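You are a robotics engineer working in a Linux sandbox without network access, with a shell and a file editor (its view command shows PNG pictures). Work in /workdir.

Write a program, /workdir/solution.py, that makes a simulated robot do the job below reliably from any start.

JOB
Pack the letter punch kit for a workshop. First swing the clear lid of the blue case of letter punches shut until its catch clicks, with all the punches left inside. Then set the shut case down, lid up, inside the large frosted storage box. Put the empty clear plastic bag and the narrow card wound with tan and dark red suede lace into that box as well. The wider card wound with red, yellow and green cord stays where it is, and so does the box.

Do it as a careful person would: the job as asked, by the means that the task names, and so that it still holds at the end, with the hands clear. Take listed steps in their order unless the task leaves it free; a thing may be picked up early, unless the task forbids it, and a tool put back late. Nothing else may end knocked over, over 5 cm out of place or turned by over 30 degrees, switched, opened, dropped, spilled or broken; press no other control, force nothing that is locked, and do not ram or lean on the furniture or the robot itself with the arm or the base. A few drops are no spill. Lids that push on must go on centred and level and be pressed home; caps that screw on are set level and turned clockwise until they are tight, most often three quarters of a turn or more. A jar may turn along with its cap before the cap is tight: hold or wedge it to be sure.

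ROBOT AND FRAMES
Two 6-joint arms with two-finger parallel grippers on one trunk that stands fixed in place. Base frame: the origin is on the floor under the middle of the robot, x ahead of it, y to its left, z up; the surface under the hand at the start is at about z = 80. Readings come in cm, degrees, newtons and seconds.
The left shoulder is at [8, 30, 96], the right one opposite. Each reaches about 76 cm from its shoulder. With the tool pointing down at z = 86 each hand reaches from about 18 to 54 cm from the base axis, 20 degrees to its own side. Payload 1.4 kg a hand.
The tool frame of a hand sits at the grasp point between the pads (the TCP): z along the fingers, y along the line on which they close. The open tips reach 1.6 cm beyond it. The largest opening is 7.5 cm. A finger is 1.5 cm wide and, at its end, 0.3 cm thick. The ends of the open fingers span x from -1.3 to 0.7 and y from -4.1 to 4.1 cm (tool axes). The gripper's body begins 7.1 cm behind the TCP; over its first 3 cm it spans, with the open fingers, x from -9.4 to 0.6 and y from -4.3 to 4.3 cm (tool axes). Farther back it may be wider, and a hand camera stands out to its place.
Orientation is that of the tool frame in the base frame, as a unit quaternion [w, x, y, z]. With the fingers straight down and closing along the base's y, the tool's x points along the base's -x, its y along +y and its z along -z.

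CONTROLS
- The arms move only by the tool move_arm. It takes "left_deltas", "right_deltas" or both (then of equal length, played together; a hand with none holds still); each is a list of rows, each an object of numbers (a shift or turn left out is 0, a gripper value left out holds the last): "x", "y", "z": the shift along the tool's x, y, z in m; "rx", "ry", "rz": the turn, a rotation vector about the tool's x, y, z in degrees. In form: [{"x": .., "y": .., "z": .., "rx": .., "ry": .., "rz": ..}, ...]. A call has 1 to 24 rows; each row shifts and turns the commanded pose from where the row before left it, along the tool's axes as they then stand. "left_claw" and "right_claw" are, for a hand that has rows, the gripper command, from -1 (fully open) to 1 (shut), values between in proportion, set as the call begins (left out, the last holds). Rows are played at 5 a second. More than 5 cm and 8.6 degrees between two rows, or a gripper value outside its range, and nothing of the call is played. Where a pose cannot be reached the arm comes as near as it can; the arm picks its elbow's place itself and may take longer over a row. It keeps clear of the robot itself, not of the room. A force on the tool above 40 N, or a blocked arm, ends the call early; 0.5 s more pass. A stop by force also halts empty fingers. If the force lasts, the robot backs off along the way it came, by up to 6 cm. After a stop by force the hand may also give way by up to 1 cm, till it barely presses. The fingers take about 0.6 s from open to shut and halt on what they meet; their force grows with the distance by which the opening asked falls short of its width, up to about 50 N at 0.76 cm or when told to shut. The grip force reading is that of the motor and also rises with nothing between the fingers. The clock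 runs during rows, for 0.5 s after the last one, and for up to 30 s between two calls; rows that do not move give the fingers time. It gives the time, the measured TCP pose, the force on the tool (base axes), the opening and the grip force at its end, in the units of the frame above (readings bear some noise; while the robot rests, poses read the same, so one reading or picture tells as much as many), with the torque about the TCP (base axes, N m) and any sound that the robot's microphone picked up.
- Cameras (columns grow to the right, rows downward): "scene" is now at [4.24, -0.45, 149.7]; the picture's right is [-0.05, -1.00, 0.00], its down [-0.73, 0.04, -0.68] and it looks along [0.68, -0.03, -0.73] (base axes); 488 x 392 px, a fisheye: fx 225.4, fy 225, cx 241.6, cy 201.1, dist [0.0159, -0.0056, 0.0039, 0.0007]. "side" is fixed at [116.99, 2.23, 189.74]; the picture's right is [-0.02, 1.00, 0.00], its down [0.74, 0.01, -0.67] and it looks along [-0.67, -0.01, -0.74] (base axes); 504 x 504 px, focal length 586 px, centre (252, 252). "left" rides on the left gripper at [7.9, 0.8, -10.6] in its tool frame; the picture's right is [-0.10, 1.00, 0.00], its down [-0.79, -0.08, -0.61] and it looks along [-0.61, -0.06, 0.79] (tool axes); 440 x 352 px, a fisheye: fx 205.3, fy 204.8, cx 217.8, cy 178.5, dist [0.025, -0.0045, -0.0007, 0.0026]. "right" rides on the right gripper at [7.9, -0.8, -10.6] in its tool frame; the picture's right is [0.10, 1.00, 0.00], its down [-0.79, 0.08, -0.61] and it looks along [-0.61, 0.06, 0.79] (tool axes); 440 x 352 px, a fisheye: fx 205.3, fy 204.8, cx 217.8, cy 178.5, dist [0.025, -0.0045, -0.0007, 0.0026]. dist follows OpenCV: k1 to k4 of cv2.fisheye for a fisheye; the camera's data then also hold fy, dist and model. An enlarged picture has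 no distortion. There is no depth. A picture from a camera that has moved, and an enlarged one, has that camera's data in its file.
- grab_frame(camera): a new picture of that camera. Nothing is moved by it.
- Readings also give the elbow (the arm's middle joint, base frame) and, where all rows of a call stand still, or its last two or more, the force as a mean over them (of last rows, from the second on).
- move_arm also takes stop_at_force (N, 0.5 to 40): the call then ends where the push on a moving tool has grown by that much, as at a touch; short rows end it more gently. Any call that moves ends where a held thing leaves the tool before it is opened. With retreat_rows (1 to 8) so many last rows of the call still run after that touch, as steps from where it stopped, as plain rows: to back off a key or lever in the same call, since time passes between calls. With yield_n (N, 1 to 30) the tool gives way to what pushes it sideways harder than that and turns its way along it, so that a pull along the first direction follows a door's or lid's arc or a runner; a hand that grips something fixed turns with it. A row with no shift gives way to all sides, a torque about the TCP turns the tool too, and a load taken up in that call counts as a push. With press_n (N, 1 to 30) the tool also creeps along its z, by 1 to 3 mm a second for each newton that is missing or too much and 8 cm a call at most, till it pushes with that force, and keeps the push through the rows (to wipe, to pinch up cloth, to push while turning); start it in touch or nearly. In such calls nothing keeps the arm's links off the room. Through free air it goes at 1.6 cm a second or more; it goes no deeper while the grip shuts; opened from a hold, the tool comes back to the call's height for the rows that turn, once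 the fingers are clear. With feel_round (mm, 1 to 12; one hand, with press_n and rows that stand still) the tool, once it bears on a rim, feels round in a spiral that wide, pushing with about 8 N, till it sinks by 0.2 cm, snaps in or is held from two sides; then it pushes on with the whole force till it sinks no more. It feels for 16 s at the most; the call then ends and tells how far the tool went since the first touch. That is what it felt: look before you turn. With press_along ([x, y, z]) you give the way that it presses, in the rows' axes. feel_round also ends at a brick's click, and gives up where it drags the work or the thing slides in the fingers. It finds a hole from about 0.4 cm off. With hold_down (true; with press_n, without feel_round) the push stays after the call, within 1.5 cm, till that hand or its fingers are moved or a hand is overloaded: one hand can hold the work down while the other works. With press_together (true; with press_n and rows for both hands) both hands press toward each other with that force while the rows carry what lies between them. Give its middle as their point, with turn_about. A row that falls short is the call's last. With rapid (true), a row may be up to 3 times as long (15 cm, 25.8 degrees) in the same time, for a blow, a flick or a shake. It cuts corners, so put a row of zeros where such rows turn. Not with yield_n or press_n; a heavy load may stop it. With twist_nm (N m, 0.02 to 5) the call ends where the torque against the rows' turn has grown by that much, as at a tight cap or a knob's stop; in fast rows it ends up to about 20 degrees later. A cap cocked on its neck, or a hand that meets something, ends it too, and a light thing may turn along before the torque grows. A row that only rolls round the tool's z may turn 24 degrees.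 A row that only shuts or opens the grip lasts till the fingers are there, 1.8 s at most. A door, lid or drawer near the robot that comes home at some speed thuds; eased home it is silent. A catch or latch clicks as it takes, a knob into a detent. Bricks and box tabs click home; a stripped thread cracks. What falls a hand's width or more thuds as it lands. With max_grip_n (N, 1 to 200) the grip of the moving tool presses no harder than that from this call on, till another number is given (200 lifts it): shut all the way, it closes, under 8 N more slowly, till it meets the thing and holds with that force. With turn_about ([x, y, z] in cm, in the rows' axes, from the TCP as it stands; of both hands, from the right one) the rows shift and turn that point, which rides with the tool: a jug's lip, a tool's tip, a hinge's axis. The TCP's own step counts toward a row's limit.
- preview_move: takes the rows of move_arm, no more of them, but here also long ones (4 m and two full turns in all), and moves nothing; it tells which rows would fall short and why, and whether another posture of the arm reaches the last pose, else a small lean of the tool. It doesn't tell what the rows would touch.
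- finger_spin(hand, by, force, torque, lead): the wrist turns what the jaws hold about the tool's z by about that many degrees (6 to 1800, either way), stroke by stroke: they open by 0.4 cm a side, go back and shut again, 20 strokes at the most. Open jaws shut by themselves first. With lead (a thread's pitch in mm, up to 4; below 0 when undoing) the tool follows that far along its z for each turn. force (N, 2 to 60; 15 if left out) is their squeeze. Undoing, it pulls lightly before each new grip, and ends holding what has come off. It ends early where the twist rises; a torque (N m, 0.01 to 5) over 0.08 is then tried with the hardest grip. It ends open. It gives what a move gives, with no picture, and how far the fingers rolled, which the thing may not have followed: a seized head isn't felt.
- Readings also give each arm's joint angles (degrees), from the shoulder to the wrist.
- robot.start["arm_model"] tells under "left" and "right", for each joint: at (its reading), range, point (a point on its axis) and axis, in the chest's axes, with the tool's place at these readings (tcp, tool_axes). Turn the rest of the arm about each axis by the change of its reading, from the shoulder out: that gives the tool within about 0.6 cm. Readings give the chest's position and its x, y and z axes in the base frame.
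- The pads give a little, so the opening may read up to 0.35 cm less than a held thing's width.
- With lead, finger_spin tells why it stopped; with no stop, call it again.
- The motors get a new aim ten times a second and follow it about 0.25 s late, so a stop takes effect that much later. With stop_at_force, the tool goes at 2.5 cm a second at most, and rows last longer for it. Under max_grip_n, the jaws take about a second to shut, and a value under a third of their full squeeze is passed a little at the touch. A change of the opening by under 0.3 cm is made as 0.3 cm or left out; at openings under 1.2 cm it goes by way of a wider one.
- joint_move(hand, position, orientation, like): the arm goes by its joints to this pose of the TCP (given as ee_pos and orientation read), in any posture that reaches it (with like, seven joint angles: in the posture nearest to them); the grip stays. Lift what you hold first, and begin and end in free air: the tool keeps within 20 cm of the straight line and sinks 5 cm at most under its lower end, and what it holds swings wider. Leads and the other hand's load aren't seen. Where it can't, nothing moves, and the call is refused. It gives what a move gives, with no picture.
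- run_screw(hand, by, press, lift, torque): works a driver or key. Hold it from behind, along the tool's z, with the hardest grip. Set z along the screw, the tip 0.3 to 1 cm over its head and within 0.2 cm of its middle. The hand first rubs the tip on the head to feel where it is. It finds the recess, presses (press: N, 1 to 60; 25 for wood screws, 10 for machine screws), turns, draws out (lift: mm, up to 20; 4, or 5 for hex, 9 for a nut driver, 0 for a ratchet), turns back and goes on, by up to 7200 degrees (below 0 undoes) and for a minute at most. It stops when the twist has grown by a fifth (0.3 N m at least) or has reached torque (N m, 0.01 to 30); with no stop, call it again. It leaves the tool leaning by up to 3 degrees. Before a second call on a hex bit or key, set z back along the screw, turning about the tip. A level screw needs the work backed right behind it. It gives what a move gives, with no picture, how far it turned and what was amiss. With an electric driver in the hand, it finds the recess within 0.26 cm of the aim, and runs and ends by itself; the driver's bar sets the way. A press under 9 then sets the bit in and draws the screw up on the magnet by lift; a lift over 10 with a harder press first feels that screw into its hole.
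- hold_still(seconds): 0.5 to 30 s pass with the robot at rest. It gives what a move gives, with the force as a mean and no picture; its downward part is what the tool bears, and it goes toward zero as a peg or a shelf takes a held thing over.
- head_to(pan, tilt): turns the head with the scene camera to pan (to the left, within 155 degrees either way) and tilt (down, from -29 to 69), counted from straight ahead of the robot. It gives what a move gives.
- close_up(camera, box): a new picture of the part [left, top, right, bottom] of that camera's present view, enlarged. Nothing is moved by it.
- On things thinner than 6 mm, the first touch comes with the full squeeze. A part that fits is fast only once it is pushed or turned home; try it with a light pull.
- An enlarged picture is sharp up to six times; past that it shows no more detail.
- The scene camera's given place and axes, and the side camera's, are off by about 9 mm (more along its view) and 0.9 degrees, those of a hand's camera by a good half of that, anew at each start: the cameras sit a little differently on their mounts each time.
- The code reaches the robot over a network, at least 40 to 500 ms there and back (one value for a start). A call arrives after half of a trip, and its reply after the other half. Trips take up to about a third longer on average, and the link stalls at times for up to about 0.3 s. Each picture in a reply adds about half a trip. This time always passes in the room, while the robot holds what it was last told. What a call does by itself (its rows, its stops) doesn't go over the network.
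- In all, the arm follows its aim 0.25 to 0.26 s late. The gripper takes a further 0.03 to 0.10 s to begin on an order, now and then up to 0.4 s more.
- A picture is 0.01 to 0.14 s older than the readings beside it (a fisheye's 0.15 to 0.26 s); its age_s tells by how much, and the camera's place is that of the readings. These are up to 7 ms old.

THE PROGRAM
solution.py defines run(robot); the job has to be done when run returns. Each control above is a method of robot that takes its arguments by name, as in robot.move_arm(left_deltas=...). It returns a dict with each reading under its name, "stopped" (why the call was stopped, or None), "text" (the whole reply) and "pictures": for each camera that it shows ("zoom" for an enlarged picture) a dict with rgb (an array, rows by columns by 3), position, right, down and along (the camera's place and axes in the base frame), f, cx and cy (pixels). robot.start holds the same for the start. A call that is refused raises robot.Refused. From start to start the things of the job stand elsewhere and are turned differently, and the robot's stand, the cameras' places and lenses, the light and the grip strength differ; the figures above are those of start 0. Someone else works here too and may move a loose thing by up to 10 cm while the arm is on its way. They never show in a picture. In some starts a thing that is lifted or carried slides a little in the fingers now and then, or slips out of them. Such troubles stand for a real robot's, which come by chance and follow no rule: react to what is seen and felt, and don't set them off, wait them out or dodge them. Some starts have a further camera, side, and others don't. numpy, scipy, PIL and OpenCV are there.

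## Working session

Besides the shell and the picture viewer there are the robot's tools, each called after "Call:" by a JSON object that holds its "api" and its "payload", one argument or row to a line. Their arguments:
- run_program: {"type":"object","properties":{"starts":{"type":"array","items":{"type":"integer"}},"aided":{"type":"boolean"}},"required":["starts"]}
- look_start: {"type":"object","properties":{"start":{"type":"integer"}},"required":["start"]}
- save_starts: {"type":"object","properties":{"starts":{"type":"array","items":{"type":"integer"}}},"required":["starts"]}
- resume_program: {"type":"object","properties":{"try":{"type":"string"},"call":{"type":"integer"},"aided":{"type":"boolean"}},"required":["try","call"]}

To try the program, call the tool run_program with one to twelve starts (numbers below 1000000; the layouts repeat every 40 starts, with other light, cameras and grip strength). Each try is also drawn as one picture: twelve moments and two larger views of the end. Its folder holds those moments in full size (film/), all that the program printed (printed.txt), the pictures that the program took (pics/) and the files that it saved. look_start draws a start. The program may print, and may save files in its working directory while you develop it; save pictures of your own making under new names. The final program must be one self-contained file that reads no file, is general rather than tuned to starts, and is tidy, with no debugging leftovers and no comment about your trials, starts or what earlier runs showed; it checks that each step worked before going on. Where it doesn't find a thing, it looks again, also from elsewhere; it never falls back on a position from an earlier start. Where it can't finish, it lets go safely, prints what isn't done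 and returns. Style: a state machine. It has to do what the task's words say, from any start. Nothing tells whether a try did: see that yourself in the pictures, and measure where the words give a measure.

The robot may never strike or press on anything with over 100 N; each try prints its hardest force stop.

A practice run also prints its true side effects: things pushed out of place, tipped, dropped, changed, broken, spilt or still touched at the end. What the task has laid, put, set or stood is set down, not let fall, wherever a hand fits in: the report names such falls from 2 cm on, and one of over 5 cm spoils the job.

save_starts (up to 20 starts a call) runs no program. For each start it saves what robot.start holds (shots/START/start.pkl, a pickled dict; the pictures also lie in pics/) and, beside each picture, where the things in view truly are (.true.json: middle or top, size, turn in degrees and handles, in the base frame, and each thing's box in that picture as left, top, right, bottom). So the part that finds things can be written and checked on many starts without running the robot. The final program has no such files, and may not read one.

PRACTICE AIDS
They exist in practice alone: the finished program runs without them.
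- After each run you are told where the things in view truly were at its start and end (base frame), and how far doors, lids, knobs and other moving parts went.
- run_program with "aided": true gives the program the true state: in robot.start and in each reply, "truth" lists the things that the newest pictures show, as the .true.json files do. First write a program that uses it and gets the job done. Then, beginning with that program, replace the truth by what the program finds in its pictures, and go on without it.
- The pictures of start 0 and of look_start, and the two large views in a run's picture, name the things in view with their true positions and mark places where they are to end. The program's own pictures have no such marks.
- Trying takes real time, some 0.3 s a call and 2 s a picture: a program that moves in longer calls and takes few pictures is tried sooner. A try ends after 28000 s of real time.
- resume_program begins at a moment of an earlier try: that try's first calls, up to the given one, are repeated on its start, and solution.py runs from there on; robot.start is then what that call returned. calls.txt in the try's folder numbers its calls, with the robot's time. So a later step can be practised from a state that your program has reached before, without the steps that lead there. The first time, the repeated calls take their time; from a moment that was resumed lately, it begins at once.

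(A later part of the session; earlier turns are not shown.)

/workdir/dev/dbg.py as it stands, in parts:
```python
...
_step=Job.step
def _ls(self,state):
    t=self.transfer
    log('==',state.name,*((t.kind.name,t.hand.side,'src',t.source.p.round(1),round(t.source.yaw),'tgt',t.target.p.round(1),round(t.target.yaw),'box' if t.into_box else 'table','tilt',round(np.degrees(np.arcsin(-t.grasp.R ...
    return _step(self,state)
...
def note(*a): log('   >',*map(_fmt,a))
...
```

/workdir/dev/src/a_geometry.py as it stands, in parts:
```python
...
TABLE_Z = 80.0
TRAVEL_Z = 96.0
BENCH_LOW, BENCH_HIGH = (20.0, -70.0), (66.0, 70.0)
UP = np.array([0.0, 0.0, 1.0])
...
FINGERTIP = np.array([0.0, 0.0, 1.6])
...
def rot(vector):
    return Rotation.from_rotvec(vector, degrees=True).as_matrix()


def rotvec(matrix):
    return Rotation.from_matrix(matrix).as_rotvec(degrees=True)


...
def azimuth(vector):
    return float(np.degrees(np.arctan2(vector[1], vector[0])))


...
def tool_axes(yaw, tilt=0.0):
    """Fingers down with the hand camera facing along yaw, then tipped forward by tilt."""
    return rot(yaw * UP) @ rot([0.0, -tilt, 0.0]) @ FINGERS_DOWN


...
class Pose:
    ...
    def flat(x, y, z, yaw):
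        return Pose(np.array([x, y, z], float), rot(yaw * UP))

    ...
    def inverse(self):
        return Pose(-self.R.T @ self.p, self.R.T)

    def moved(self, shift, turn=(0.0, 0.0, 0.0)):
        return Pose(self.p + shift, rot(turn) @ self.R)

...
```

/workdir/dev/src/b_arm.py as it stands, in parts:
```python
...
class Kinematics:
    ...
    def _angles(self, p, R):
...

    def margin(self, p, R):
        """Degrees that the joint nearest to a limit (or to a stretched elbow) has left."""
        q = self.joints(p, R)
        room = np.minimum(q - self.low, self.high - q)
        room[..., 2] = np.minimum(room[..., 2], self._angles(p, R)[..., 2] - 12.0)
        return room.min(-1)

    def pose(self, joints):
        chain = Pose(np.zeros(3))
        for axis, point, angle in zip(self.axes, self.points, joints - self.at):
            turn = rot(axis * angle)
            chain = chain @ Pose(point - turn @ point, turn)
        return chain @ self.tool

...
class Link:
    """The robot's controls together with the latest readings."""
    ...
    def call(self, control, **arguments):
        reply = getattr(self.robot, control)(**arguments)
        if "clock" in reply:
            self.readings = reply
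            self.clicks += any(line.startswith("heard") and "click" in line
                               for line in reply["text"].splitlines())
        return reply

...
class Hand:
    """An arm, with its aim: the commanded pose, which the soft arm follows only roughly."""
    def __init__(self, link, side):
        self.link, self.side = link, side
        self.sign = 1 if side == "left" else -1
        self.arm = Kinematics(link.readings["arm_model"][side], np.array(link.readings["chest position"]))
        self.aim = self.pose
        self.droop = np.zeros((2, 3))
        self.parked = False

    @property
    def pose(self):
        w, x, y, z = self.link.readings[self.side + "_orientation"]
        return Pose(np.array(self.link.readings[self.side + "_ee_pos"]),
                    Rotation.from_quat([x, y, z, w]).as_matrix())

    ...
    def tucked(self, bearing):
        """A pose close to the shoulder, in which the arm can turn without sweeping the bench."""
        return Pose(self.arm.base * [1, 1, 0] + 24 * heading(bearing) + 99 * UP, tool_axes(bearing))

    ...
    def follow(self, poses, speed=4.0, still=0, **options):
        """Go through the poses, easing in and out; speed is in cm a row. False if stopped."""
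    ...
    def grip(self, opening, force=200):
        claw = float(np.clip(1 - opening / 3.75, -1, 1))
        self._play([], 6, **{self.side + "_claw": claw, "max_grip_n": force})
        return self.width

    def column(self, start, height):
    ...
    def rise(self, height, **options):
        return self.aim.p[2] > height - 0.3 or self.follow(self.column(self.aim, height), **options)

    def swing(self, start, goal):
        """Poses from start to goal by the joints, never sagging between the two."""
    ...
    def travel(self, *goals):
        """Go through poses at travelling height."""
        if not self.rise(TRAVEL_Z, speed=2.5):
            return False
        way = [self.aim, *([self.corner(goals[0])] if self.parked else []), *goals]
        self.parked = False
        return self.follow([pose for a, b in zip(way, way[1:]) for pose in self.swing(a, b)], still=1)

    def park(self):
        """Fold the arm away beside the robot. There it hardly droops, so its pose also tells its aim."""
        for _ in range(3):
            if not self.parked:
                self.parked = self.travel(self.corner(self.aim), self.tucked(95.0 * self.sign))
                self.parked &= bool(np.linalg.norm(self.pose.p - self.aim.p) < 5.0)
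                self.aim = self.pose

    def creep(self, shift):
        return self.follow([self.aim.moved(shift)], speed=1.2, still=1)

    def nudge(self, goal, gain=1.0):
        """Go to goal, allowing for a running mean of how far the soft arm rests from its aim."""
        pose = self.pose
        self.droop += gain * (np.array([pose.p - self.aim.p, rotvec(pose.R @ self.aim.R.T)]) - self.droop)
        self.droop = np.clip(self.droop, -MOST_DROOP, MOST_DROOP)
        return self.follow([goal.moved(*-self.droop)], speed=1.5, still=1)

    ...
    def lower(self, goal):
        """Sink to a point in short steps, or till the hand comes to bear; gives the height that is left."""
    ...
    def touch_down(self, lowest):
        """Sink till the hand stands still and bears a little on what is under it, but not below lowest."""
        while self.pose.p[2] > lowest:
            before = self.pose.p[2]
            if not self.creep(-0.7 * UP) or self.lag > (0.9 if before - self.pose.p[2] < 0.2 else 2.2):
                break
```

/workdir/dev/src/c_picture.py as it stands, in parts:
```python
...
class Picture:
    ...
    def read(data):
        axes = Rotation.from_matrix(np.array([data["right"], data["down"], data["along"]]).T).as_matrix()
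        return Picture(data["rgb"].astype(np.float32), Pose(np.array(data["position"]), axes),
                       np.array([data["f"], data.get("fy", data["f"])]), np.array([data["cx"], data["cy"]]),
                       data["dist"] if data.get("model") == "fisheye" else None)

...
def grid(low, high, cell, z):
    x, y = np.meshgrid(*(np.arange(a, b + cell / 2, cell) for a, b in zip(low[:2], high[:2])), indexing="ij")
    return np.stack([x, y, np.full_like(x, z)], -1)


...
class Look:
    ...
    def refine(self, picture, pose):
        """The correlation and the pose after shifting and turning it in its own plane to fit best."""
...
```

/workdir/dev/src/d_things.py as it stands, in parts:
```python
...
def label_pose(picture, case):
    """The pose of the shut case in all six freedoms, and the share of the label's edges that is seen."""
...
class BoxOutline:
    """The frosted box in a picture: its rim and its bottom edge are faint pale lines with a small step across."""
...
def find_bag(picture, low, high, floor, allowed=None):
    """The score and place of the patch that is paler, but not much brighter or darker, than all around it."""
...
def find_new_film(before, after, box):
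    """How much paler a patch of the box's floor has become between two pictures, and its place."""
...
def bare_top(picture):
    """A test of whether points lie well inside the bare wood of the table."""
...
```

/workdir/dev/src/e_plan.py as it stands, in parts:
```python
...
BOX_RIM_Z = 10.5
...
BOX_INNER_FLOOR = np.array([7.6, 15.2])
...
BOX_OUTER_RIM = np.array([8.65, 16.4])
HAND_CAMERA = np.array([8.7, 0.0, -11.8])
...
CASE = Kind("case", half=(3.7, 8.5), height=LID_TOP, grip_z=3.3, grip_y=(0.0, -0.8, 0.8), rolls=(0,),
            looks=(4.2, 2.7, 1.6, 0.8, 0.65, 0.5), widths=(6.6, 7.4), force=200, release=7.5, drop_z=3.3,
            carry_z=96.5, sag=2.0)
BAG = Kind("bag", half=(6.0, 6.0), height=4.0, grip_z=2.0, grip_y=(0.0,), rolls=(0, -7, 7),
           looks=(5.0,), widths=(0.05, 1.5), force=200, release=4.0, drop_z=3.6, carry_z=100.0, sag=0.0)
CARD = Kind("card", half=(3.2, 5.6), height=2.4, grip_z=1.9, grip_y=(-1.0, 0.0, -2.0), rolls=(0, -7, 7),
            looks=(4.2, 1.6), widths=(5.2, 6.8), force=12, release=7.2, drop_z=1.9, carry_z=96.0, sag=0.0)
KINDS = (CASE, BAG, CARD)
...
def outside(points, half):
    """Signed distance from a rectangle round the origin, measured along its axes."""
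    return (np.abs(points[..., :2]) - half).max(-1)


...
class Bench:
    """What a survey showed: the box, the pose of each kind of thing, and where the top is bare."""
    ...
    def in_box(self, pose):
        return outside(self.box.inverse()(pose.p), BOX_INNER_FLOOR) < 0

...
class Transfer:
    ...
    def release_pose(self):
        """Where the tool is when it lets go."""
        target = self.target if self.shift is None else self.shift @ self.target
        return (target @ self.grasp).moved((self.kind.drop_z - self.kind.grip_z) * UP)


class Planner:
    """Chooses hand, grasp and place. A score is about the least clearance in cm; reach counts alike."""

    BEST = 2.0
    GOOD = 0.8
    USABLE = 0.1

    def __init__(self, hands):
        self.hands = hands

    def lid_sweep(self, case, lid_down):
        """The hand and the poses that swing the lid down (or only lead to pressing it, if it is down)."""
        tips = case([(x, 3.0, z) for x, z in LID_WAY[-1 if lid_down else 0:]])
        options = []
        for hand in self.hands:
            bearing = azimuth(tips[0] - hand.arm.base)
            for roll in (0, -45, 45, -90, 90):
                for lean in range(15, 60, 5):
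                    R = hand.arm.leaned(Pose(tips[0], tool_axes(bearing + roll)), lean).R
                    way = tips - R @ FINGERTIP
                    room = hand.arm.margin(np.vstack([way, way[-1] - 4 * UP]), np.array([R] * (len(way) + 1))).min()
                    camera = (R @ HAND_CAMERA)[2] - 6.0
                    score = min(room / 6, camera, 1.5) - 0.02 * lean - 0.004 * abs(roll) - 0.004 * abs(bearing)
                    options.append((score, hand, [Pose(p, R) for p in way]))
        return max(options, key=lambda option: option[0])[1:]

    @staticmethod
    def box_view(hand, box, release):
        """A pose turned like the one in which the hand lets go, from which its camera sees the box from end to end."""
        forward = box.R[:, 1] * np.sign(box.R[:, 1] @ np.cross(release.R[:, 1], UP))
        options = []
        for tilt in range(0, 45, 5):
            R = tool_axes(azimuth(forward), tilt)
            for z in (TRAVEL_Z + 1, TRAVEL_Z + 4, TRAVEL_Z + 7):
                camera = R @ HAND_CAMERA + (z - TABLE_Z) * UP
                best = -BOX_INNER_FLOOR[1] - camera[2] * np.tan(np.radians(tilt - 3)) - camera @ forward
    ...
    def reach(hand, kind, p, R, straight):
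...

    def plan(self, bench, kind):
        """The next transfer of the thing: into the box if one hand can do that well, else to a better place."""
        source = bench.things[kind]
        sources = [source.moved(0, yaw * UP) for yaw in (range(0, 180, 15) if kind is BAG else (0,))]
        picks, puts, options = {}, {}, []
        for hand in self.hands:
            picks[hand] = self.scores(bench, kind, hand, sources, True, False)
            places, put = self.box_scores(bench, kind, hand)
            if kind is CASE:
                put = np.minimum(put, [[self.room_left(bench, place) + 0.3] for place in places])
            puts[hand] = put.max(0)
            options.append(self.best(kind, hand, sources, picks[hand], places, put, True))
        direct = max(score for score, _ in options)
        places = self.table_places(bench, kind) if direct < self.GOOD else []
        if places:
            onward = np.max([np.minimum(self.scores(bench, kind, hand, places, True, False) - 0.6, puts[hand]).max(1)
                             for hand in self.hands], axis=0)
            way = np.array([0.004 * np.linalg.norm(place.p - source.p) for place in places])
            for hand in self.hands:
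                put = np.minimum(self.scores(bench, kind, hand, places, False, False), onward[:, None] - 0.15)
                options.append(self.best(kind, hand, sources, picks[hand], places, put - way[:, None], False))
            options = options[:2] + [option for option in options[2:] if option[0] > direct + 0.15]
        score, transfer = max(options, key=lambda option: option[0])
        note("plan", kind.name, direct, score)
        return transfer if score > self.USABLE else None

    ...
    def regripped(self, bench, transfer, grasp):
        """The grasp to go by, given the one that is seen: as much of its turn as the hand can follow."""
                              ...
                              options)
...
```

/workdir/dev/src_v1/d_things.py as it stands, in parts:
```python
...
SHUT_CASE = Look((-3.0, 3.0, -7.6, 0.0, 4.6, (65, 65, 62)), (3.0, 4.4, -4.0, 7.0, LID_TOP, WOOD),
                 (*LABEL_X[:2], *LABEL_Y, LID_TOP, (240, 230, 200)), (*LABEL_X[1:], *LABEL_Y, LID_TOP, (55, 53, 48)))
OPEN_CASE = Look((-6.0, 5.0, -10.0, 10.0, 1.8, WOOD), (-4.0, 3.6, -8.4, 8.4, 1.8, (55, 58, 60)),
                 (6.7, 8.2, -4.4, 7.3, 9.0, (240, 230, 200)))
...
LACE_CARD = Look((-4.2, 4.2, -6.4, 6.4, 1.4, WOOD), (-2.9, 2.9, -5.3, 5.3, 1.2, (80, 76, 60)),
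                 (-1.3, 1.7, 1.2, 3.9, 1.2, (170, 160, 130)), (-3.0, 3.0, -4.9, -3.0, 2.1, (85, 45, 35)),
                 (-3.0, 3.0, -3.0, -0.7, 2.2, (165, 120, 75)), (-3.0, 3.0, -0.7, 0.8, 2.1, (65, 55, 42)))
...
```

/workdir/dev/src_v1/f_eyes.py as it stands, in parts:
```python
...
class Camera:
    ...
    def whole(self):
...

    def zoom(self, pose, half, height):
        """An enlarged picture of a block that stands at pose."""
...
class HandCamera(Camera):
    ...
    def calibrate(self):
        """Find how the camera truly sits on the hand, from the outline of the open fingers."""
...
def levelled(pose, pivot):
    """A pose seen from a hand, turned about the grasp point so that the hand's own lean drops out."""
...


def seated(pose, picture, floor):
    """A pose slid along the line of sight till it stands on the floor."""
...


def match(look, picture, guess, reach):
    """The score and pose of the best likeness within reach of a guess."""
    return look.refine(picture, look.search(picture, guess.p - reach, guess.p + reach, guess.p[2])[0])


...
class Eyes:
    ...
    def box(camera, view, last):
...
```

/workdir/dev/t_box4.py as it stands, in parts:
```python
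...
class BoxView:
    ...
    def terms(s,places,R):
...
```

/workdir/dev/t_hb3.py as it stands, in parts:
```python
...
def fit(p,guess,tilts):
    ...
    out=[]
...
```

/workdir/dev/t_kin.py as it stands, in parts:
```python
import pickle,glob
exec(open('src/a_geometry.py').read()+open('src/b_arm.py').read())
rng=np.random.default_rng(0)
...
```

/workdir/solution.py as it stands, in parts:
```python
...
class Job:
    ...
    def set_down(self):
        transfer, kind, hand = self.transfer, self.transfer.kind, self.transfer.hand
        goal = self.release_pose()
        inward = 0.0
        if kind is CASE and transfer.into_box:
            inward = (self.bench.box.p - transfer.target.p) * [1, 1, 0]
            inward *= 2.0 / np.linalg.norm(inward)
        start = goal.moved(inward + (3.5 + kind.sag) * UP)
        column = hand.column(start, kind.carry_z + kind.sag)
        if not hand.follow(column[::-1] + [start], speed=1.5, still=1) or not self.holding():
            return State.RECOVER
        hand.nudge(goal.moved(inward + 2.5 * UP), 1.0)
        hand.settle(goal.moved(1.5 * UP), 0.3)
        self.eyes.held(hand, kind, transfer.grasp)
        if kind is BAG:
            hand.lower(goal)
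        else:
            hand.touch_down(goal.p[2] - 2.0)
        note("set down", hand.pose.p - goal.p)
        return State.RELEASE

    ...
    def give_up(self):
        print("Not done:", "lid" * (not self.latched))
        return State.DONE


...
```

```bash
cd /workdir/dev; python3 - <<'E'
def sub(f,a,b):
    s=open(f).read(); assert s.count(a)==1,(f,a,s.count(a)); open(f,'w').write(s.replace(a,b))
def between(f,a,b,new):
    s=open(f).read(); i=s.index(a); j=s.index(b,i) if b else len(s); open(f,'w').write(s[:i]+new+s[j:])
between('src/b_arm.py','    def margin(','    def pose(self, joints)','''    def margin(self, p, R):
        """Degrees that the joint nearest to a limit has left; each cm short of a stretched arm counts as three."""
        angles = self._angles(p, R)
        joints = self.offsets + self.signs * angles
        upper, fore, _ = self.lengths
        slack = upper + fore - np.abs(upper + fore * np.exp(1j * np.radians(angles[..., 2])))
        return np.minimum(np.minimum(joints - self.low, self.high - joints).min(-1), 3 * slack - 1)

''')
between('src/e_plan.py','        options = []\n        for tilt in range(0, 45, 5):','    @staticmethod\n    def reach(','''        across = np.cross(forward, UP)
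        shifts = grid((0, -9), (18, 9), 3.0, 0.0).reshape(-1, 3)[:, :2]
        options = []
        for tilt in range(0, 45, 5):
            R = tool_axes(azimuth(forward), tilt)
            for z in (TRAVEL_Z + 1, TRAVEL_Z + 4, TRAVEL_Z + 7):
                camera = R @ HAND_CAMERA + (z - TABLE_Z) * UP
                behind = BOX_INNER_FLOOR[1] + camera[2] * np.tan(np.radians(tilt - 3)) + camera @ forward
                places = box.p - behind * forward + (z - TABLE_Z) * UP + shifts @ [forward, across]
                scores = (np.minimum(hand.arm.margin(places, np.array([R] * len(places))), 5.0)
                          - np.abs(shifts) @ [0.1, 0.04] - 0.02 * abs(tilt - 12) - 0.02 * z)
                options.append((scores.max(), Pose(places[scores.argmax()], R)))
        return max(options, key=lambda option: option[0])[1]

''')
E
(python3 t_plan.py 0 $(seq 0 19) > /tmp/p1.txt & python3 t_plan.py 0 $(seq 20 25) $(seq 27 39) > /tmp/p2.txt; wait); cat /tmp/p1.txt /tmp/p2.txt | sed -E 's/ v-3\/[0-9]+//g'
```

```text
0 cas:R15>+ 0.8| bag:L15~(37,3,90) 1.1 | bag:R5>- 1.9| car:L15~(37,12,-60) 1.0 | car:R25>- 1.5 10s
1 cas:L15~(40,3,105) 1.2 | cas:L5~(40,3,105) 1.2 | cas:R20>+ 1.6| bag:L15~(40,9,135) 1.1 | bag:R30>- 1.9| car:L15~(40,12,-60) 1.0 | car:R25>- 1.6 11s
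2 cas:R25>+ 1.6| bag:L15~(37,3,0) 1.1 | bag:R5>- 1.9| car:L15~(37,12,-60) 1.0 | car:R25>- 1.5 12s
3 cas:R20>- 1.6| bag:R-0>+ 1.1| car:L15~(37,6,60) 1.0 | car:R-0>+ 1.3 16s
4 cas:R20>+ 0.8| bag:L15~(40,9,135) 1.1 | bag:R30>- 1.9| car:L15~(37,15,-30) 1.0 | car:R25>- 1.5 9s
5 cas:R25>+ 1.3| bag:L15~(40,9,135) 1.1 | bag:R30>- 1.9| car:L15~(37,15,-30) 1.0 | car:R25>- 1.5 11s
6 cas:R20>+ 1.6| bag:R35>- 1.0| car:L15~(34,15,0) 1.0 | car:R25>- 1.5 15s
7 cas:L15~(40,3,90) 1.2 | cas:R20>- 1.6| bag:L15~(40,9,135) 1.1 | bag:R30>+ 1.9| car:L15~(34,15,0) 1.0 | car:R25>+ 1.5 11s
8 cas:R5>+ 1.6| bag:R35>- 0.9| car:L15~(31,18,-30) 1.1 | car:R20>- 1.6 10s
9 cas:R20>- 1.6| bag:L15~(34,15,150) 1.2 | bag:R30>+ 1.9| car:L15~(31,18,-30) 1.1 | car:R25>+ 1.5 10s
10 cas:R25>- 1.6| bag:L15~(43,6,165) 1.1 | bag:R30>+ 1.6 v-9/9| car:L15~(40,9,0) 1.1 | car:R20>+ 1.5 v-9/9 12s
11 cas:R10>+ 1.4| bag:R30>- 1.9| car:L20~(43,0,30) 1.0 | car:R-0>- 1.6 11s
12 cas:R15>+ 1.4| bag:L15~(37,3,0) 1.2 | bag:R5>- 1.9| car:L15~(40,12,-60) 1.1 | car:R25>- 1.5 11s
13 cas:L15~(37,6,105) 1.2 | cas:R20>+ 1.6| bag:L15~(34,6,90) 1.1 | bag:R5>- 1.9| car:L15~(31,15,0) 1.0 | car:R25>- 1.5 9s
14 cas:L15~(43,9,120) 1.2 | cas:R30>- 1.5| bag:L15>+ 0.8| car:L15~(37,12,-45) 0.9 | car:R25>+ 1.5 8s
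15 cas:R5>+ 1.6| bag:R35>- 1.0| car:L15~(31,18,-30) 1.1 | car:R25>- 1.5 10s
16 cas:L15~(40,6,105) 1.2 | cas:R25>+ 1.6| bag:L15~(40,9,135) 1.1 | bag:R30>- 1.9| car:L15~(40,12,-60) 1.0 | car:R25>- 1.5 10s
17 cas:R30>+ 1.3| bag:L15~(43,6,165) 1.1 | bag:R30>- 1.9| car:L15~(40,0,15) 1.0 | car:R-0>- 1.4 11s
18 cas:R5>+ 1.6| bag:R35>- 1.0| car:L15~(31,18,-30) 1.1 | car:R25>- 1.5 11s
19 cas:R25>+ 1.6| bag:L15~(37,3,0) 1.1 | bag:R5>- 1.9| car:L15~(37,6,30) 1.0 | car:R-0>- 1.5 13s
20 cas:R20>+ 1.6| bag:R35>- 1.0| car:L15~(40,9,-15) 1.0 | car:R25>- 1.5 14s
21 cas:R35>- 1.3| bag:L15~(43,6,165) 1.1 | bag:R30>+ 1.9| car:L15~(43,9,-60) 1.1 | car:R25>+ 1.5 10s
22 cas:R20>- 1.6| bag:R-0>+ 1.1| car:L15~(37,6,-150) 1.1 | car:R-0>+ 1.6 16s
23 cas:L15~(40,9,120) 1.2 | cas:R25>+ 1.2| bag:L15~(40,9,105) 1.1 | bag:R30>- 1.9| car:L15~(40,12,-45) 1.0 | car:R25>- 1.6 8s
24 cas:R20>- 1.6| bag:L15~(40,12,135) 1.1 | bag:R30>+ 1.9| car:L15~(37,15,-60) 1.0 | car:R25>+ 1.5 10s
25 cas:R40>- 1.4| bag:L15~(37,3,90) 1.1 | bag:R5>+ 1.9| car:L15~(34,15,0) 1.0 | car:R20>+ 1.5 10s
27 cas:R25>+ 1.6| bag:L15~(37,3,0) 1.1 | bag:R5>- 1.9| car:L15~(34,15,0) 1.1 | car:R20>- 1.6 12s
28 cas:R20>- 1.6| bag:R5>+ 1.1| car:L15~(37,6,30) 1.1 | car:R-0>+ 1.5 15s
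29 cas:R20>- 1.6| bag:L15~(37,3,0) 1.2 | bag:R5>+ 1.9| car:L15~(37,6,60) 1.0 | car:R-0>+ 1.6 15s
30 cas:R35>- 1.5| bag:L15~(43,-3,0) 1.1 | bag:R5>+ 1.9| car:L15~(43,0,-150) 1.0 | car:R-0>+ 1.5 13s
31 cas:R5>- 1.3| bag:L15~(34,15,150) 1.1 | bag:R30>+ 1.9| car:L15~(31,18,-30) 1.1 | car:R20>+ 1.6 8s
32 cas:R25>+ 0.9| bag:L15~(43,-3,75) 1.1 | bag:R5>- 1.9| car:L15~(40,9,0) 1.0 | car:R25>- 1.5 10s
33 cas:R20>+ 1.6| bag:L15~(34,6,120) 1.1 | bag:R5>- 1.9| car:L15~(34,9,-105) 1.0 | car:R-0>- 1.6 10s
34 cas:R30>+ 1.5| bag:L15~(40,9,135) 1.1 | bag:R30>- 1.9| car:L15~(34,15,0) 1.0 | car:R20>- 1.6 12s
35 cas:R5>- 1.6| bag:R35>+ 1.0| car:L15~(31,18,-30) 1.1 | car:R20>+ 1.5 9s
36 cas:R25>+ 1.5| bag:L15~(37,3,0) 1.1 | bag:R5>- 1.9| car:L15~(37,15,-30) 1.0 | car:R25>- 1.5 12s
37 cas:L25~(40,6,105) 1.2 | cas:R20>+ 1.6| bag:L15~(40,12,135) 1.1 | bag:R30>- 1.9| car:L15~(37,6,-120) 1.0 | car:R-0>- 1.5 10s
38 cas:R30>+ 1.4| bag:L15~(43,-3,75) 1.1 | bag:R5>- 1.9| car:L15~(43,0,-150) 1.0 | car:R-5>- 1.6 11s
39 cas:L15~(40,3,90) 1.2 | cas:R20>+ 1.6| bag:L15~(37,3,90) 1.1 | bag:R5>- 1.9| car:L15~(37,6,-150) 1.0 | car:R-0>- 1.4 10s
```

```bash
cd /workdir/dev; python3 - <<'E'
def sub(f,a,b):
    s=open(f).read(); assert s.count(a)==1,(f,a,s.count(a)); open(f,'w').write(s.replace(a,b))
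f='src/e_plan.py'
sub(f,'GOOD = 0.8','GOOD = 0.6')
sub(f,'def plan(self, bench, kind):','def plan(self, bench, kind, caution=0.0):')
sub(f,'if direct < self.GOOD else','if direct < self.GOOD + caution else')
s=open('src/f_eyes.py').read()
i=s.index('def match(look')
open('src/f_eyes.py','w').write(s[:i]+'''def match(look, picture, guess, reach, turn=180):
    """The score and pose of the best likeness within reach of a guess, and turned from it by no more than turn."""
    yaws = guess.yaw + np.arange(-turn, turn + 1, 8)
    return look.refine(picture, look.search(picture, guess.p - reach, guess.p + reach, guess.p[2], yaws)[0])


def match_box(picture, guess, reach, turn, tilts=False):
    leans = (-4, 0, 4) if tilts else (0,)
    turns = [rot([x, y, z]) @ guess.R for x in leans for y in leans for z in np.arange(-turn, turn + 1, 2.5)]
    rough, fine = (BoxOutline(picture, guess.p, width) for width in (0.7, 0.45))
    starts = BoxOutline(picture, guess.p, 0.8).search(guess.p - reach, guess.p + reach, turns, 3)
    return max((fine.refine(rough.refine(start, tilts)[1], tilts) for start in starts), key=lambda fit: fit[0])


class Eyes:
    def __init__(self, link, hands):
        self.scene = Camera(link, "scene")
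        self.on = {hand: HandCamera(hand) for hand in hands}
        self.without_bag = None  # a picture of the box before the bag went in

    def survey(self, camera, bench, last_box, expected):
        """Add to the bench what it lacks and the camera shows; expected holds places in the box to look at first."""
        view = camera.whole()
        bench.box = bench.box or self.box(camera, view, last_box)
        bench.is_bare = bench.is_bare or bare_top(view)
        if bench.box is None:
            return
        for kind, find in ((CASE, self.case), (CARD, self.card), (BAG, self.bag)):
            if kind not in bench.things:
                pose = find(camera, view, bench, [bench.box @ expected[kind]] if kind in expected else [])
                if pose is not None:
                    bench.things[kind] = pose

    @staticmethod
    def box(camera, view, last):
        def guesses():
            if last is not None:
                yield last
            outline = BoxOutline(view, np.array([42.0, 0.0, 85.0]), 1.2)
            yield from outline.search(BENCH_LOW, BENCH_HIGH, [rot(yaw * UP) for yaw in range(-90, 90, 5)], 3)

        fits = []
        for guess in guesses():
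            picture = camera.zoom(guess, BOX_OUTER_RIM + 3, BOX_RIM_Z)
            score, pose = match_box(picture, guess, 4.5, 7.5, isinstance(camera, HandCamera))
            note("box", score, pose)
            fits.append((score, Pose.flat(*seated(pose, picture, TABLE_Z).p, pose.yaw)))
            if score > 0.72:
                break
        score, pose = max(fits, key=lambda fit: fit[0])
        return pose if score > 0.58 else None

    @staticmethod
    def case(camera, view, bench, guesses):
        """The pose of the case; the bench is told whether its lid is down."""
        rough = [look.refine(view, look.search(view, BENCH_LOW, BENCH_HIGH, TABLE_Z)[0])
                 for look in (OPEN_CASE, SHUT_CASE)]
        for guess in guesses + [pose for _, pose in sorted(rough, key=lambda fit: -fit[0])]:
            picture = camera.zoom(guess, (11, 11), 9)
            open_score, open_pose = match(OPEN_CASE, picture, guess, 4)
            shut_score, shut_pose = match(SHUT_CASE, picture, guess, 4)
            agreement, _ = label_pose(picture, shut_pose)
            note("case", open_score, open_pose, shut_score, shut_pose, agreement)
            bench.lid_down = shut_score > max(open_score, 0.6) and agreement > 0.35
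            if bench.lid_down or (open_score > 0.6 and not bench.in_box(open_pose)):
                return shut_pose if bench.lid_down else open_pose
        return None

    @staticmethod
    def card(camera, view, bench, guesses):
        for guess in guesses + LACE_CARD.search(view, BENCH_LOW, BENCH_HIGH, TABLE_Z, count=3):
            score, pose = match(LACE_CARD, camera.zoom(guess, (9, 9), 2), guess, 3)
            note("card", score, pose)
            if score > (0.45 if any(guess is place for place in guesses) else 0.57):
                return pose
        return None

    def bag(self, camera, view, bench, _):
        def free(points):
            clear = outside(bench.box.inverse()(points), BOX_OUTER_RIM) > 0
            for kind, pose in bench.things.items():
                clear &= outside(pose.inverse()(points), kind.half) > 0
            return clear

        score, pose = find_bag(view, BENCH_LOW, BENCH_HIGH, TABLE_Z, free)
        note("bag", score, pose)
        if self.without_bag is not None and camera is self.scene:
            change, place = find_new_film(self.without_bag, view, bench.box)
            note("film", change, place)
            if change > 0.06 and score < 0.72:
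                return place
        return pose if score > 0.64 else None

    def from_hand(self, hand, kind, guess, look, near):
        """Where the hand's camera shows a thing, or None if it is not about where the guess has it.

        near says that the guess comes from the look before; otherwise the thing is sought well around it.
        """
        camera = self.on[hand]
        if kind is BAG:
            score, pose = find_bag(camera.whole(), guess.p - 8, guess.p + 8, guess.p[2])
            note("hand bag", score, pose)
            return Pose(pose.p, guess.R) if score > 0.35 and np.linalg.norm(pose.p - guess.p) < 5 else None
        if not near:
            score, pose = match(look, camera.whole(), guess, 11, 24)
            note("hand wide", score, pose)
            if np.linalg.norm(pose.p - guess.p) > 5:
                return None
            guess = pose
        picture = camera.zoom(guess, np.add(kind.half, 2.5), kind.height)
        if not (near and look is SHUT_CASE):
            score, guess = match(look, picture, guess, 3, 16)
            note("hand " + kind.name, score, guess)
            if score < 0.45:
                return None
        if look is not SHUT_CASE:
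            return guess
        agreement, pose = label_pose(picture, guess)
        note("hand label", agreement, pose)
        return pose if agreement > 0.45 else None

    def box_from_hand(self, hand, guess):
        score, pose = match_box(self.on[hand].whole(), guess, 4.5, 7.5, True)
        pose = levelled(pose, hand.pose.p)
        note("hand box", score, pose)
        return pose if score > 0.5 and np.linalg.norm(pose.p - guess.p) < 5.5 else None

    def box_moved(self, box):
        """Whether the scene camera shows the box clearly better somewhere else than where it stood."""
        picture = self.scene.zoom(box, BOX_OUTER_RIM + 10, BOX_RIM_Z)
        here, _ = match_box(picture, box, 0.8, 2.5)
        there, pose = match_box(picture, box, 11.0, 15)
        note("box moved", here, there, pose)
        return there > max(here + 0.2, 0.55) and np.linalg.norm(pose.p[:2] - box.p[:2]) > 3.0

    def held(self, hand, kind, grasp):
        """The tool's pose in the frame of the thing that it holds, as the hand's camera shows it."""
        if kind is BAG:
            return grasp
        guess = hand.pose @ grasp.inverse()
        picture = self.on[hand].zoom(guess.moved(kind.height * guess.R[:, 2]), np.subtract(kind.half, (0, 1.5)), 0)
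        score, pose = label_pose(picture, guess) if kind is CASE else LACE_CARD.refine(picture, guess)
        note("held", kind.name, score, guess.inverse() @ pose)
        return pose.inverse() @ hand.pose if score > 0.5 and kind is CASE else grasp
''')
E
cat > src/g_job.py <<'E'


# ---------------------------------------------------------------- the job

class State(Enum):
    PREPARE = auto()
    SURVEY = auto()
    SEARCH = auto()
    DECIDE = auto()
    SHUT_LID = auto()
    PLAN = auto()
    SIGHT_BOX = auto()
    APPROACH = auto()
    ALIGN = auto()
    GRASP = auto()
    CARRY = auto()
    SET_DOWN = auto()
    RELEASE = auto()
    RECOVER = auto()
    GIVE_UP = auto()
    DONE = auto()


SURVEY_HEAD = dict(pan=0, tilt=60)
OTHER_HEADS = (dict(pan=30, tilt=55), dict(pan=-30, tilt=55), dict(pan=0, tilt=48))
MOST_TRIES = 7
MOST_REFUSALS = 5

# Sideways offsets for the attempts to get the open fingers down on both sides of a thing.
ENTRY_OFFSETS = (0.0, -0.12, 0.12, -0.24, 0.24, 0.0)
ENTRY_TOLERANCE = 0.1


class Job:
    """A state machine: each state is a method that does one step, checks it and names the next state."""

    def __init__(self, robot):
        self.link = Link(robot)
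        self.hands = [Hand(self.link, "left"), Hand(self.link, "right")]
        self.eyes = Eyes(self.link, self.hands)
        self.planner = Planner(self.hands)
        self.bench = Bench()
        self.last_box = None
        self.latched = False
        self.released = {}  # where each thing was let go, in the box's frame
        self.packed = {}    # where each thing was then seen, in the box's frame
        self.tries = Counter()
        self.transfer = None

    def run(self):
        state = State.PREPARE
        while state is not State.DONE:
            try:
                state = self.step(state)
            except self.link.robot.Refused as refusal:
                print("The robot refused a call:", refusal)
                self.tries["call"] += 1
                if state is State.GIVE_UP:
                    break
                state = State.RECOVER if self.tries["call"] < MOST_REFUSALS else State.GIVE_UP
        self.report()

    def step(self, state):
        return getattr(self, state.name.lower())()

    def report(self):
        missing = ["the lid is not latched"] * (not self.latched)
        missing += [f"the {kind.name} was not seen in the box" for kind in KINDS if kind not in self.packed]
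        print("Not done: " + "; ".join(missing) if missing else "The kit is packed.")

    def out_of_tries(self, step):
        self.tries[step] += 1
        return self.tries[step] > MOST_TRIES

    def holding(self):
        if self.transfer is None:
            return False
        low, high = self.transfer.kind.widths
        return self.transfer.hand.shut and low < self.transfer.hand.width < high

    def unseen(self):
        return [kind for kind in KINDS if kind not in self.bench.things and kind not in self.packed]

    def prepare(self):
        for hand in self.hands:
            hand.grip(7.5)
            hand.park()
            self.eyes.on[hand].calibrate()
        self.link.call("head_to", **SURVEY_HEAD)
        return State.SURVEY

    def survey(self):
        for hand in self.hands:
            hand.park()
        self.last_box, self.bench = self.bench.box or self.last_box, Bench()
        self.eyes.survey(self.eyes.scene, self.bench, self.last_box, self.released)
        return State.SEARCH if self.bench.box is None or self.unseen() else State.DECIDE

    def other_views(self):
        for head in OTHER_HEADS:
            self.link.call("head_to", **head)
            yield self.eyes.scene
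        for hand in self.hands:
            hand.grip(7.5)
            for bearing in (-35 * hand.sign, 20 * hand.sign):
                hand.travel(Pose(hand.tucked(bearing).p + 8 * UP, tool_axes(bearing, 15)))
                yield self.eyes.on[hand]
            hand.park()

    def search(self):
        """Look for what the survey missed, with the head turned and from the hands."""
        for camera in self.other_views():
            self.eyes.survey(camera, self.bench, self.last_box, self.released)
            if self.bench.box is not None and not self.unseen():
                break
        self.link.call("head_to", **SURVEY_HEAD)
        for hand in self.hands:
            hand.park()
        return State.GIVE_UP if self.bench.box is None else State.DECIDE

    def decide(self):
        """Note what has been seen in the box, and choose the next step of the job."""
        bench = self.bench
        if CASE in bench.things and not bench.lid_down:
            self.latched = False
        for kind in KINDS:
            if kind not in bench.things and kind in self.packed:
                bench.things[kind] = bench.box @ self.packed[kind]
            elif kind in bench.things and bench.in_box(bench.things[kind]):
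                self.packed[kind] = bench.box.inverse() @ bench.things[kind]
            else:
                self.packed.pop(kind, None)
        if self.latched and len(self.packed) == len(KINDS):
            return State.DONE
        if not self.latched:
            return State.SHUT_LID if CASE in bench.things and CASE not in self.packed else State.GIVE_UP
        return State.PLAN

    def shut_lid(self):
        """Draw the lid forward with the shut fingertips and press its front down till the catch clicks."""
        if self.out_of_tries("lid"):
            return State.GIVE_UP
        case, lid_down = self.bench.things[CASE], self.bench.lid_down
        hand, way = self.planner.lid_sweep(case, lid_down)
        hand.grip(7.5)
        hand.travel(hand.column(Pose(case([2.0, 0.0, 12.0]), way[0].R), TRAVEL_Z)[-1])
        seen = self.eyes.from_hand(hand, CASE, case, SHUT_CASE if lid_down else OPEN_CASE, False)
        if seen is None:
            return State.SURVEY
        way = [Pose((levelled(seen, hand.pose.p) @ case.inverse())(pose.p), pose.R) for pose in way]
        hand.grip(0.0)
        column = hand.column(way[0], TRAVEL_Z)
        clicks = self.link.clicks
        if hand.follow(hand.swing(hand.aim, column[-1]) + column[::-1] + way[:1], speed=2.5) \
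                and hand.follow(way, speed=1.2):
            for depth in (2.4, 1.0, 1.0, 1.0):
                if not hand.follow([hand.aim.moved(-depth * UP)], speed=0.5, still=1) or self.link.clicks > clicks:
                    break
        self.latched = self.link.clicks > clicks
        return State.SURVEY

    def plan(self):
        kind = next(kind for kind in KINDS if kind not in self.packed)
        if kind not in self.bench.things or self.out_of_tries(kind):
            return State.GIVE_UP
        self.transfer = self.planner.plan(self.bench, kind, caution=0.3 * max(self.tries[kind] - 2, 0))
        if self.transfer is None:
            return State.GIVE_UP
        if kind is BAG:
            self.eyes.without_bag = self.eyes.scene.whole()
        self.transfer.hand.grip(7.5)
        return State.SIGHT_BOX if self.transfer.into_box else State.APPROACH

    def sight_box(self):
        """Look at the box with the hand that will go into it, to have the target in that arm's own terms."""
        transfer, hand = self.transfer, self.transfer.hand
        hand.travel(self.planner.box_view(hand, self.bench.box, transfer.release_pose()))
        box = self.eyes.box_from_hand(hand, self.bench.box)
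        if box is not None:
            transfer.shift = box @ self.bench.box.inverse()
        return State.APPROACH

    def entry_pose(self, clearance):
        """The tool's pose with the fingertips so far above the place where they are to pass the thing's top."""
        transfer = self.transfer
        tips = np.r_[transfer.grasp(FINGERTIP)[:2], transfer.kind.height] + ENTRY_OFFSETS[transfer.attempts] * X
        R = transfer.seen.R @ transfer.grasp.R
        return Pose(transfer.seen(tips) + clearance * UP - R @ FINGERTIP, R)

    def look_at_thing(self, near):
        transfer = self.transfer
        look = SHUT_CASE if transfer.kind is CASE else LACE_CARD
        seen = self.eyes.from_hand(transfer.hand, transfer.kind, transfer.seen, look, near)
        if seen is not None and not (near and transfer.kind is BAG):
            transfer.seen = seen
        return seen is not None

    def approach(self):
        transfer, hand = self.transfer, self.transfer.hand
        transfer.seen = transfer.source
        hand.travel(hand.column(self.entry_pose(transfer.kind.looks[0]), TRAVEL_Z)[-1])
        if not self.look_at_thing(False):
            return State.SURVEY
        if transfer.shift is None:
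            transfer.shift = Pose(levelled(transfer.seen, hand.pose.p).p - transfer.source.p)
        hover = self.entry_pose(transfer.kind.looks[0])
        arrived = hand.follow(hand.column(hover, TRAVEL_Z)[::-1] + [hover], speed=2.5, still=1)
        return State.ALIGN if arrived else State.SURVEY

    def align(self):
        """Come down step by step, steering the fingertips by a look at each step."""
        transfer, hand, looks = self.transfer, self.transfer.hand, self.transfer.kind.looks
        for step, clearance in enumerate(looks):
            if not self.look_at_thing(True):
                return State.SURVEY
            goal = self.entry_pose(looks[min(step + 1, len(looks) - 1)])
            miss = goal(FINGERTIP) - hand.pose(FINGERTIP)
            note("align", clearance, miss @ goal.R[:, 1], miss, rotvec(goal.R @ hand.pose.R.T))
            if step == len(looks) - 1 or (clearance < 1.0 and abs(miss @ goal.R[:, 1]) < ENTRY_TOLERANCE):
                break
            if not (hand.nudge(goal) if step == 0 else hand.creep(miss)):
                return State.SURVEY
        return State.GRASP

    def grasp(self):
        transfer, kind, hand = self.transfer, self.transfer.kind, self.transfer.hand
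        depth = kind.height - transfer.grasp(FINGERTIP)[2]
        goal = self.entry_pose(-depth)(FINGERTIP) - hand.pose.R @ FINGERTIP
        if hand.lower(goal) > (1.0 if kind is CARD else 1.6):
            transfer.attempts += 1
            if transfer.attempts == len(ENTRY_OFFSETS):
                return State.RECOVER
            hand.creep((self.entry_pose(kind.looks[0]).p[2] - hand.aim.p[2] + 0.5) * UP)
            return State.ALIGN
        hand.grip(0.0, kind.force)
        if not self.holding():
            return State.RECOVER
        grasp = transfer.seen.inverse() @ hand.pose
        transfer.grasp = Pose(np.r_[0.0, grasp.p[1:]], transfer.grasp.R)
        note("grasped", grasp.p)
        return State.CARRY

    def check_grasp(self):
        """Allow for the thing having slid or turned in the fingers."""
        transfer = self.transfer
        seen = self.eyes.held(transfer.hand, transfer.kind, transfer.grasp)
        transfer.grasp = self.planner.regripped(self.bench, transfer, seen)

    def carry(self):
        transfer, kind, hand = self.transfer, self.transfer.kind, self.transfer.hand
        height = kind.carry_z + kind.sag
        if not (hand.rise(height, speed=2.0) and hand.rise(kind.carry_z - hand.lag) and self.holding()):
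            return State.RECOVER
        column = hand.column(transfer.release_pose().moved((3.0 + kind.sag) * UP), max(height, hand.aim.p[2]))
        if not hand.follow(hand.swing(hand.aim, column[-1]), speed=3.0, still=1) or not self.holding():
            return State.RECOVER
        if transfer.into_box and self.eyes.box_moved(self.bench.box):
            return State.RECOVER
        self.check_grasp()
        return State.SET_DOWN

    def set_down(self):
        """Go down clear of the box's end wall, close up to it, and sink till the thing stands."""
        transfer, kind, hand = self.transfer, self.transfer.kind, self.transfer.hand
        goal = transfer.release_pose()
        inward = np.zeros(3)
        if kind is CASE and transfer.into_box:
            inward = (self.bench.box.p - transfer.target.p) * [1, 1, 0]
            inward *= 2.0 / np.linalg.norm(inward)
        start = goal.moved(inward + (3.5 + kind.sag) * UP)
        if not (hand.follow(hand.column(start, hand.aim.p[2])[::-1] + [start], speed=1.5, still=1)
                and hand.nudge(goal.moved(inward + 2.5 * UP)) and self.holding()):
            return State.RECOVER
        self.check_grasp()
        goal = transfer.release_pose()
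        if not (hand.nudge(goal.moved(1.6 * UP), 0.6) and hand.nudge(goal.moved(1.2 * UP), 0.6)):
            return State.RECOVER
        if kind is BAG:
            hand.lower(goal.p)
        else:
            hand.touch_down(goal.p[2] - 2.0)
        note("set down", hand.pose.p - goal.p)
        return State.RELEASE

    def release(self):
        transfer, kind, hand = self.transfer, self.transfer.kind, self.transfer.hand
        if hand.lag > 0.5:
            hand.creep((hand.lag - 0.3) * UP)
        hand.grip(kind.release)
        if transfer.into_box:
            self.released[kind] = self.bench.box.inverse() @ transfer.target
        hand.follow([hand.aim.moved((kind.height - kind.grip_z + FINGERTIP[2] + 1.8) * UP)], speed=1.0)
        return State.SURVEY

    def recover(self):
        """Put a held thing back where it came from, or failing that straight down; then start afresh."""
        transfer = self.transfer
        if self.holding():
            transfer.into_box = False
            if not transfer.putting_back:
                transfer.putting_back, transfer.target, transfer.shift = True, transfer.seen, None
                return State.CARRY
            transfer.hand.touch_down(TABLE_Z + transfer.kind.grip_z)
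            return State.RELEASE
        for hand in self.hands:
            if hand.shut:
                hand.grip(7.5 if transfer is None or hand is not transfer.hand else transfer.kind.release)
        return State.SURVEY

    def give_up(self):
        if self.holding():
            self.transfer.hand.touch_down(TABLE_Z + self.transfer.kind.grip_z)
            self.release()
        for hand in self.hands:
            hand.park()
        return State.DONE


def run(robot):
    Job(robot).run()
E
python3 - <<'E'
def sub(f,a,b):
    s=open(f).read(); assert s.count(a)==1,(f,a,s.count(a)); open(f,'w').write(s.replace(a,b))
f='/workdir/dev/src/b_arm.py'
sub(f,"        self.parked = False\n\n    @property\n    def pose","        self.parked = False\n        self.shut = False\n\n    @property\n    def pose")
sub(f,'''"max_grip_n": force})
        return self.width
''','''"max_grip_n": force})
        self.shut = opening == 0
''')
f='/workdir/dev/dbg.py'
s=open(f).read()
s=s.replace("def _ls(self,state):\n    t=self.transfer","def _ls(self,state):\n    t=self.transfer")
open(f,'w').write(s)
E
./build.sh dbg.py && python3 -c "import load"
```

```text
(no output)
```

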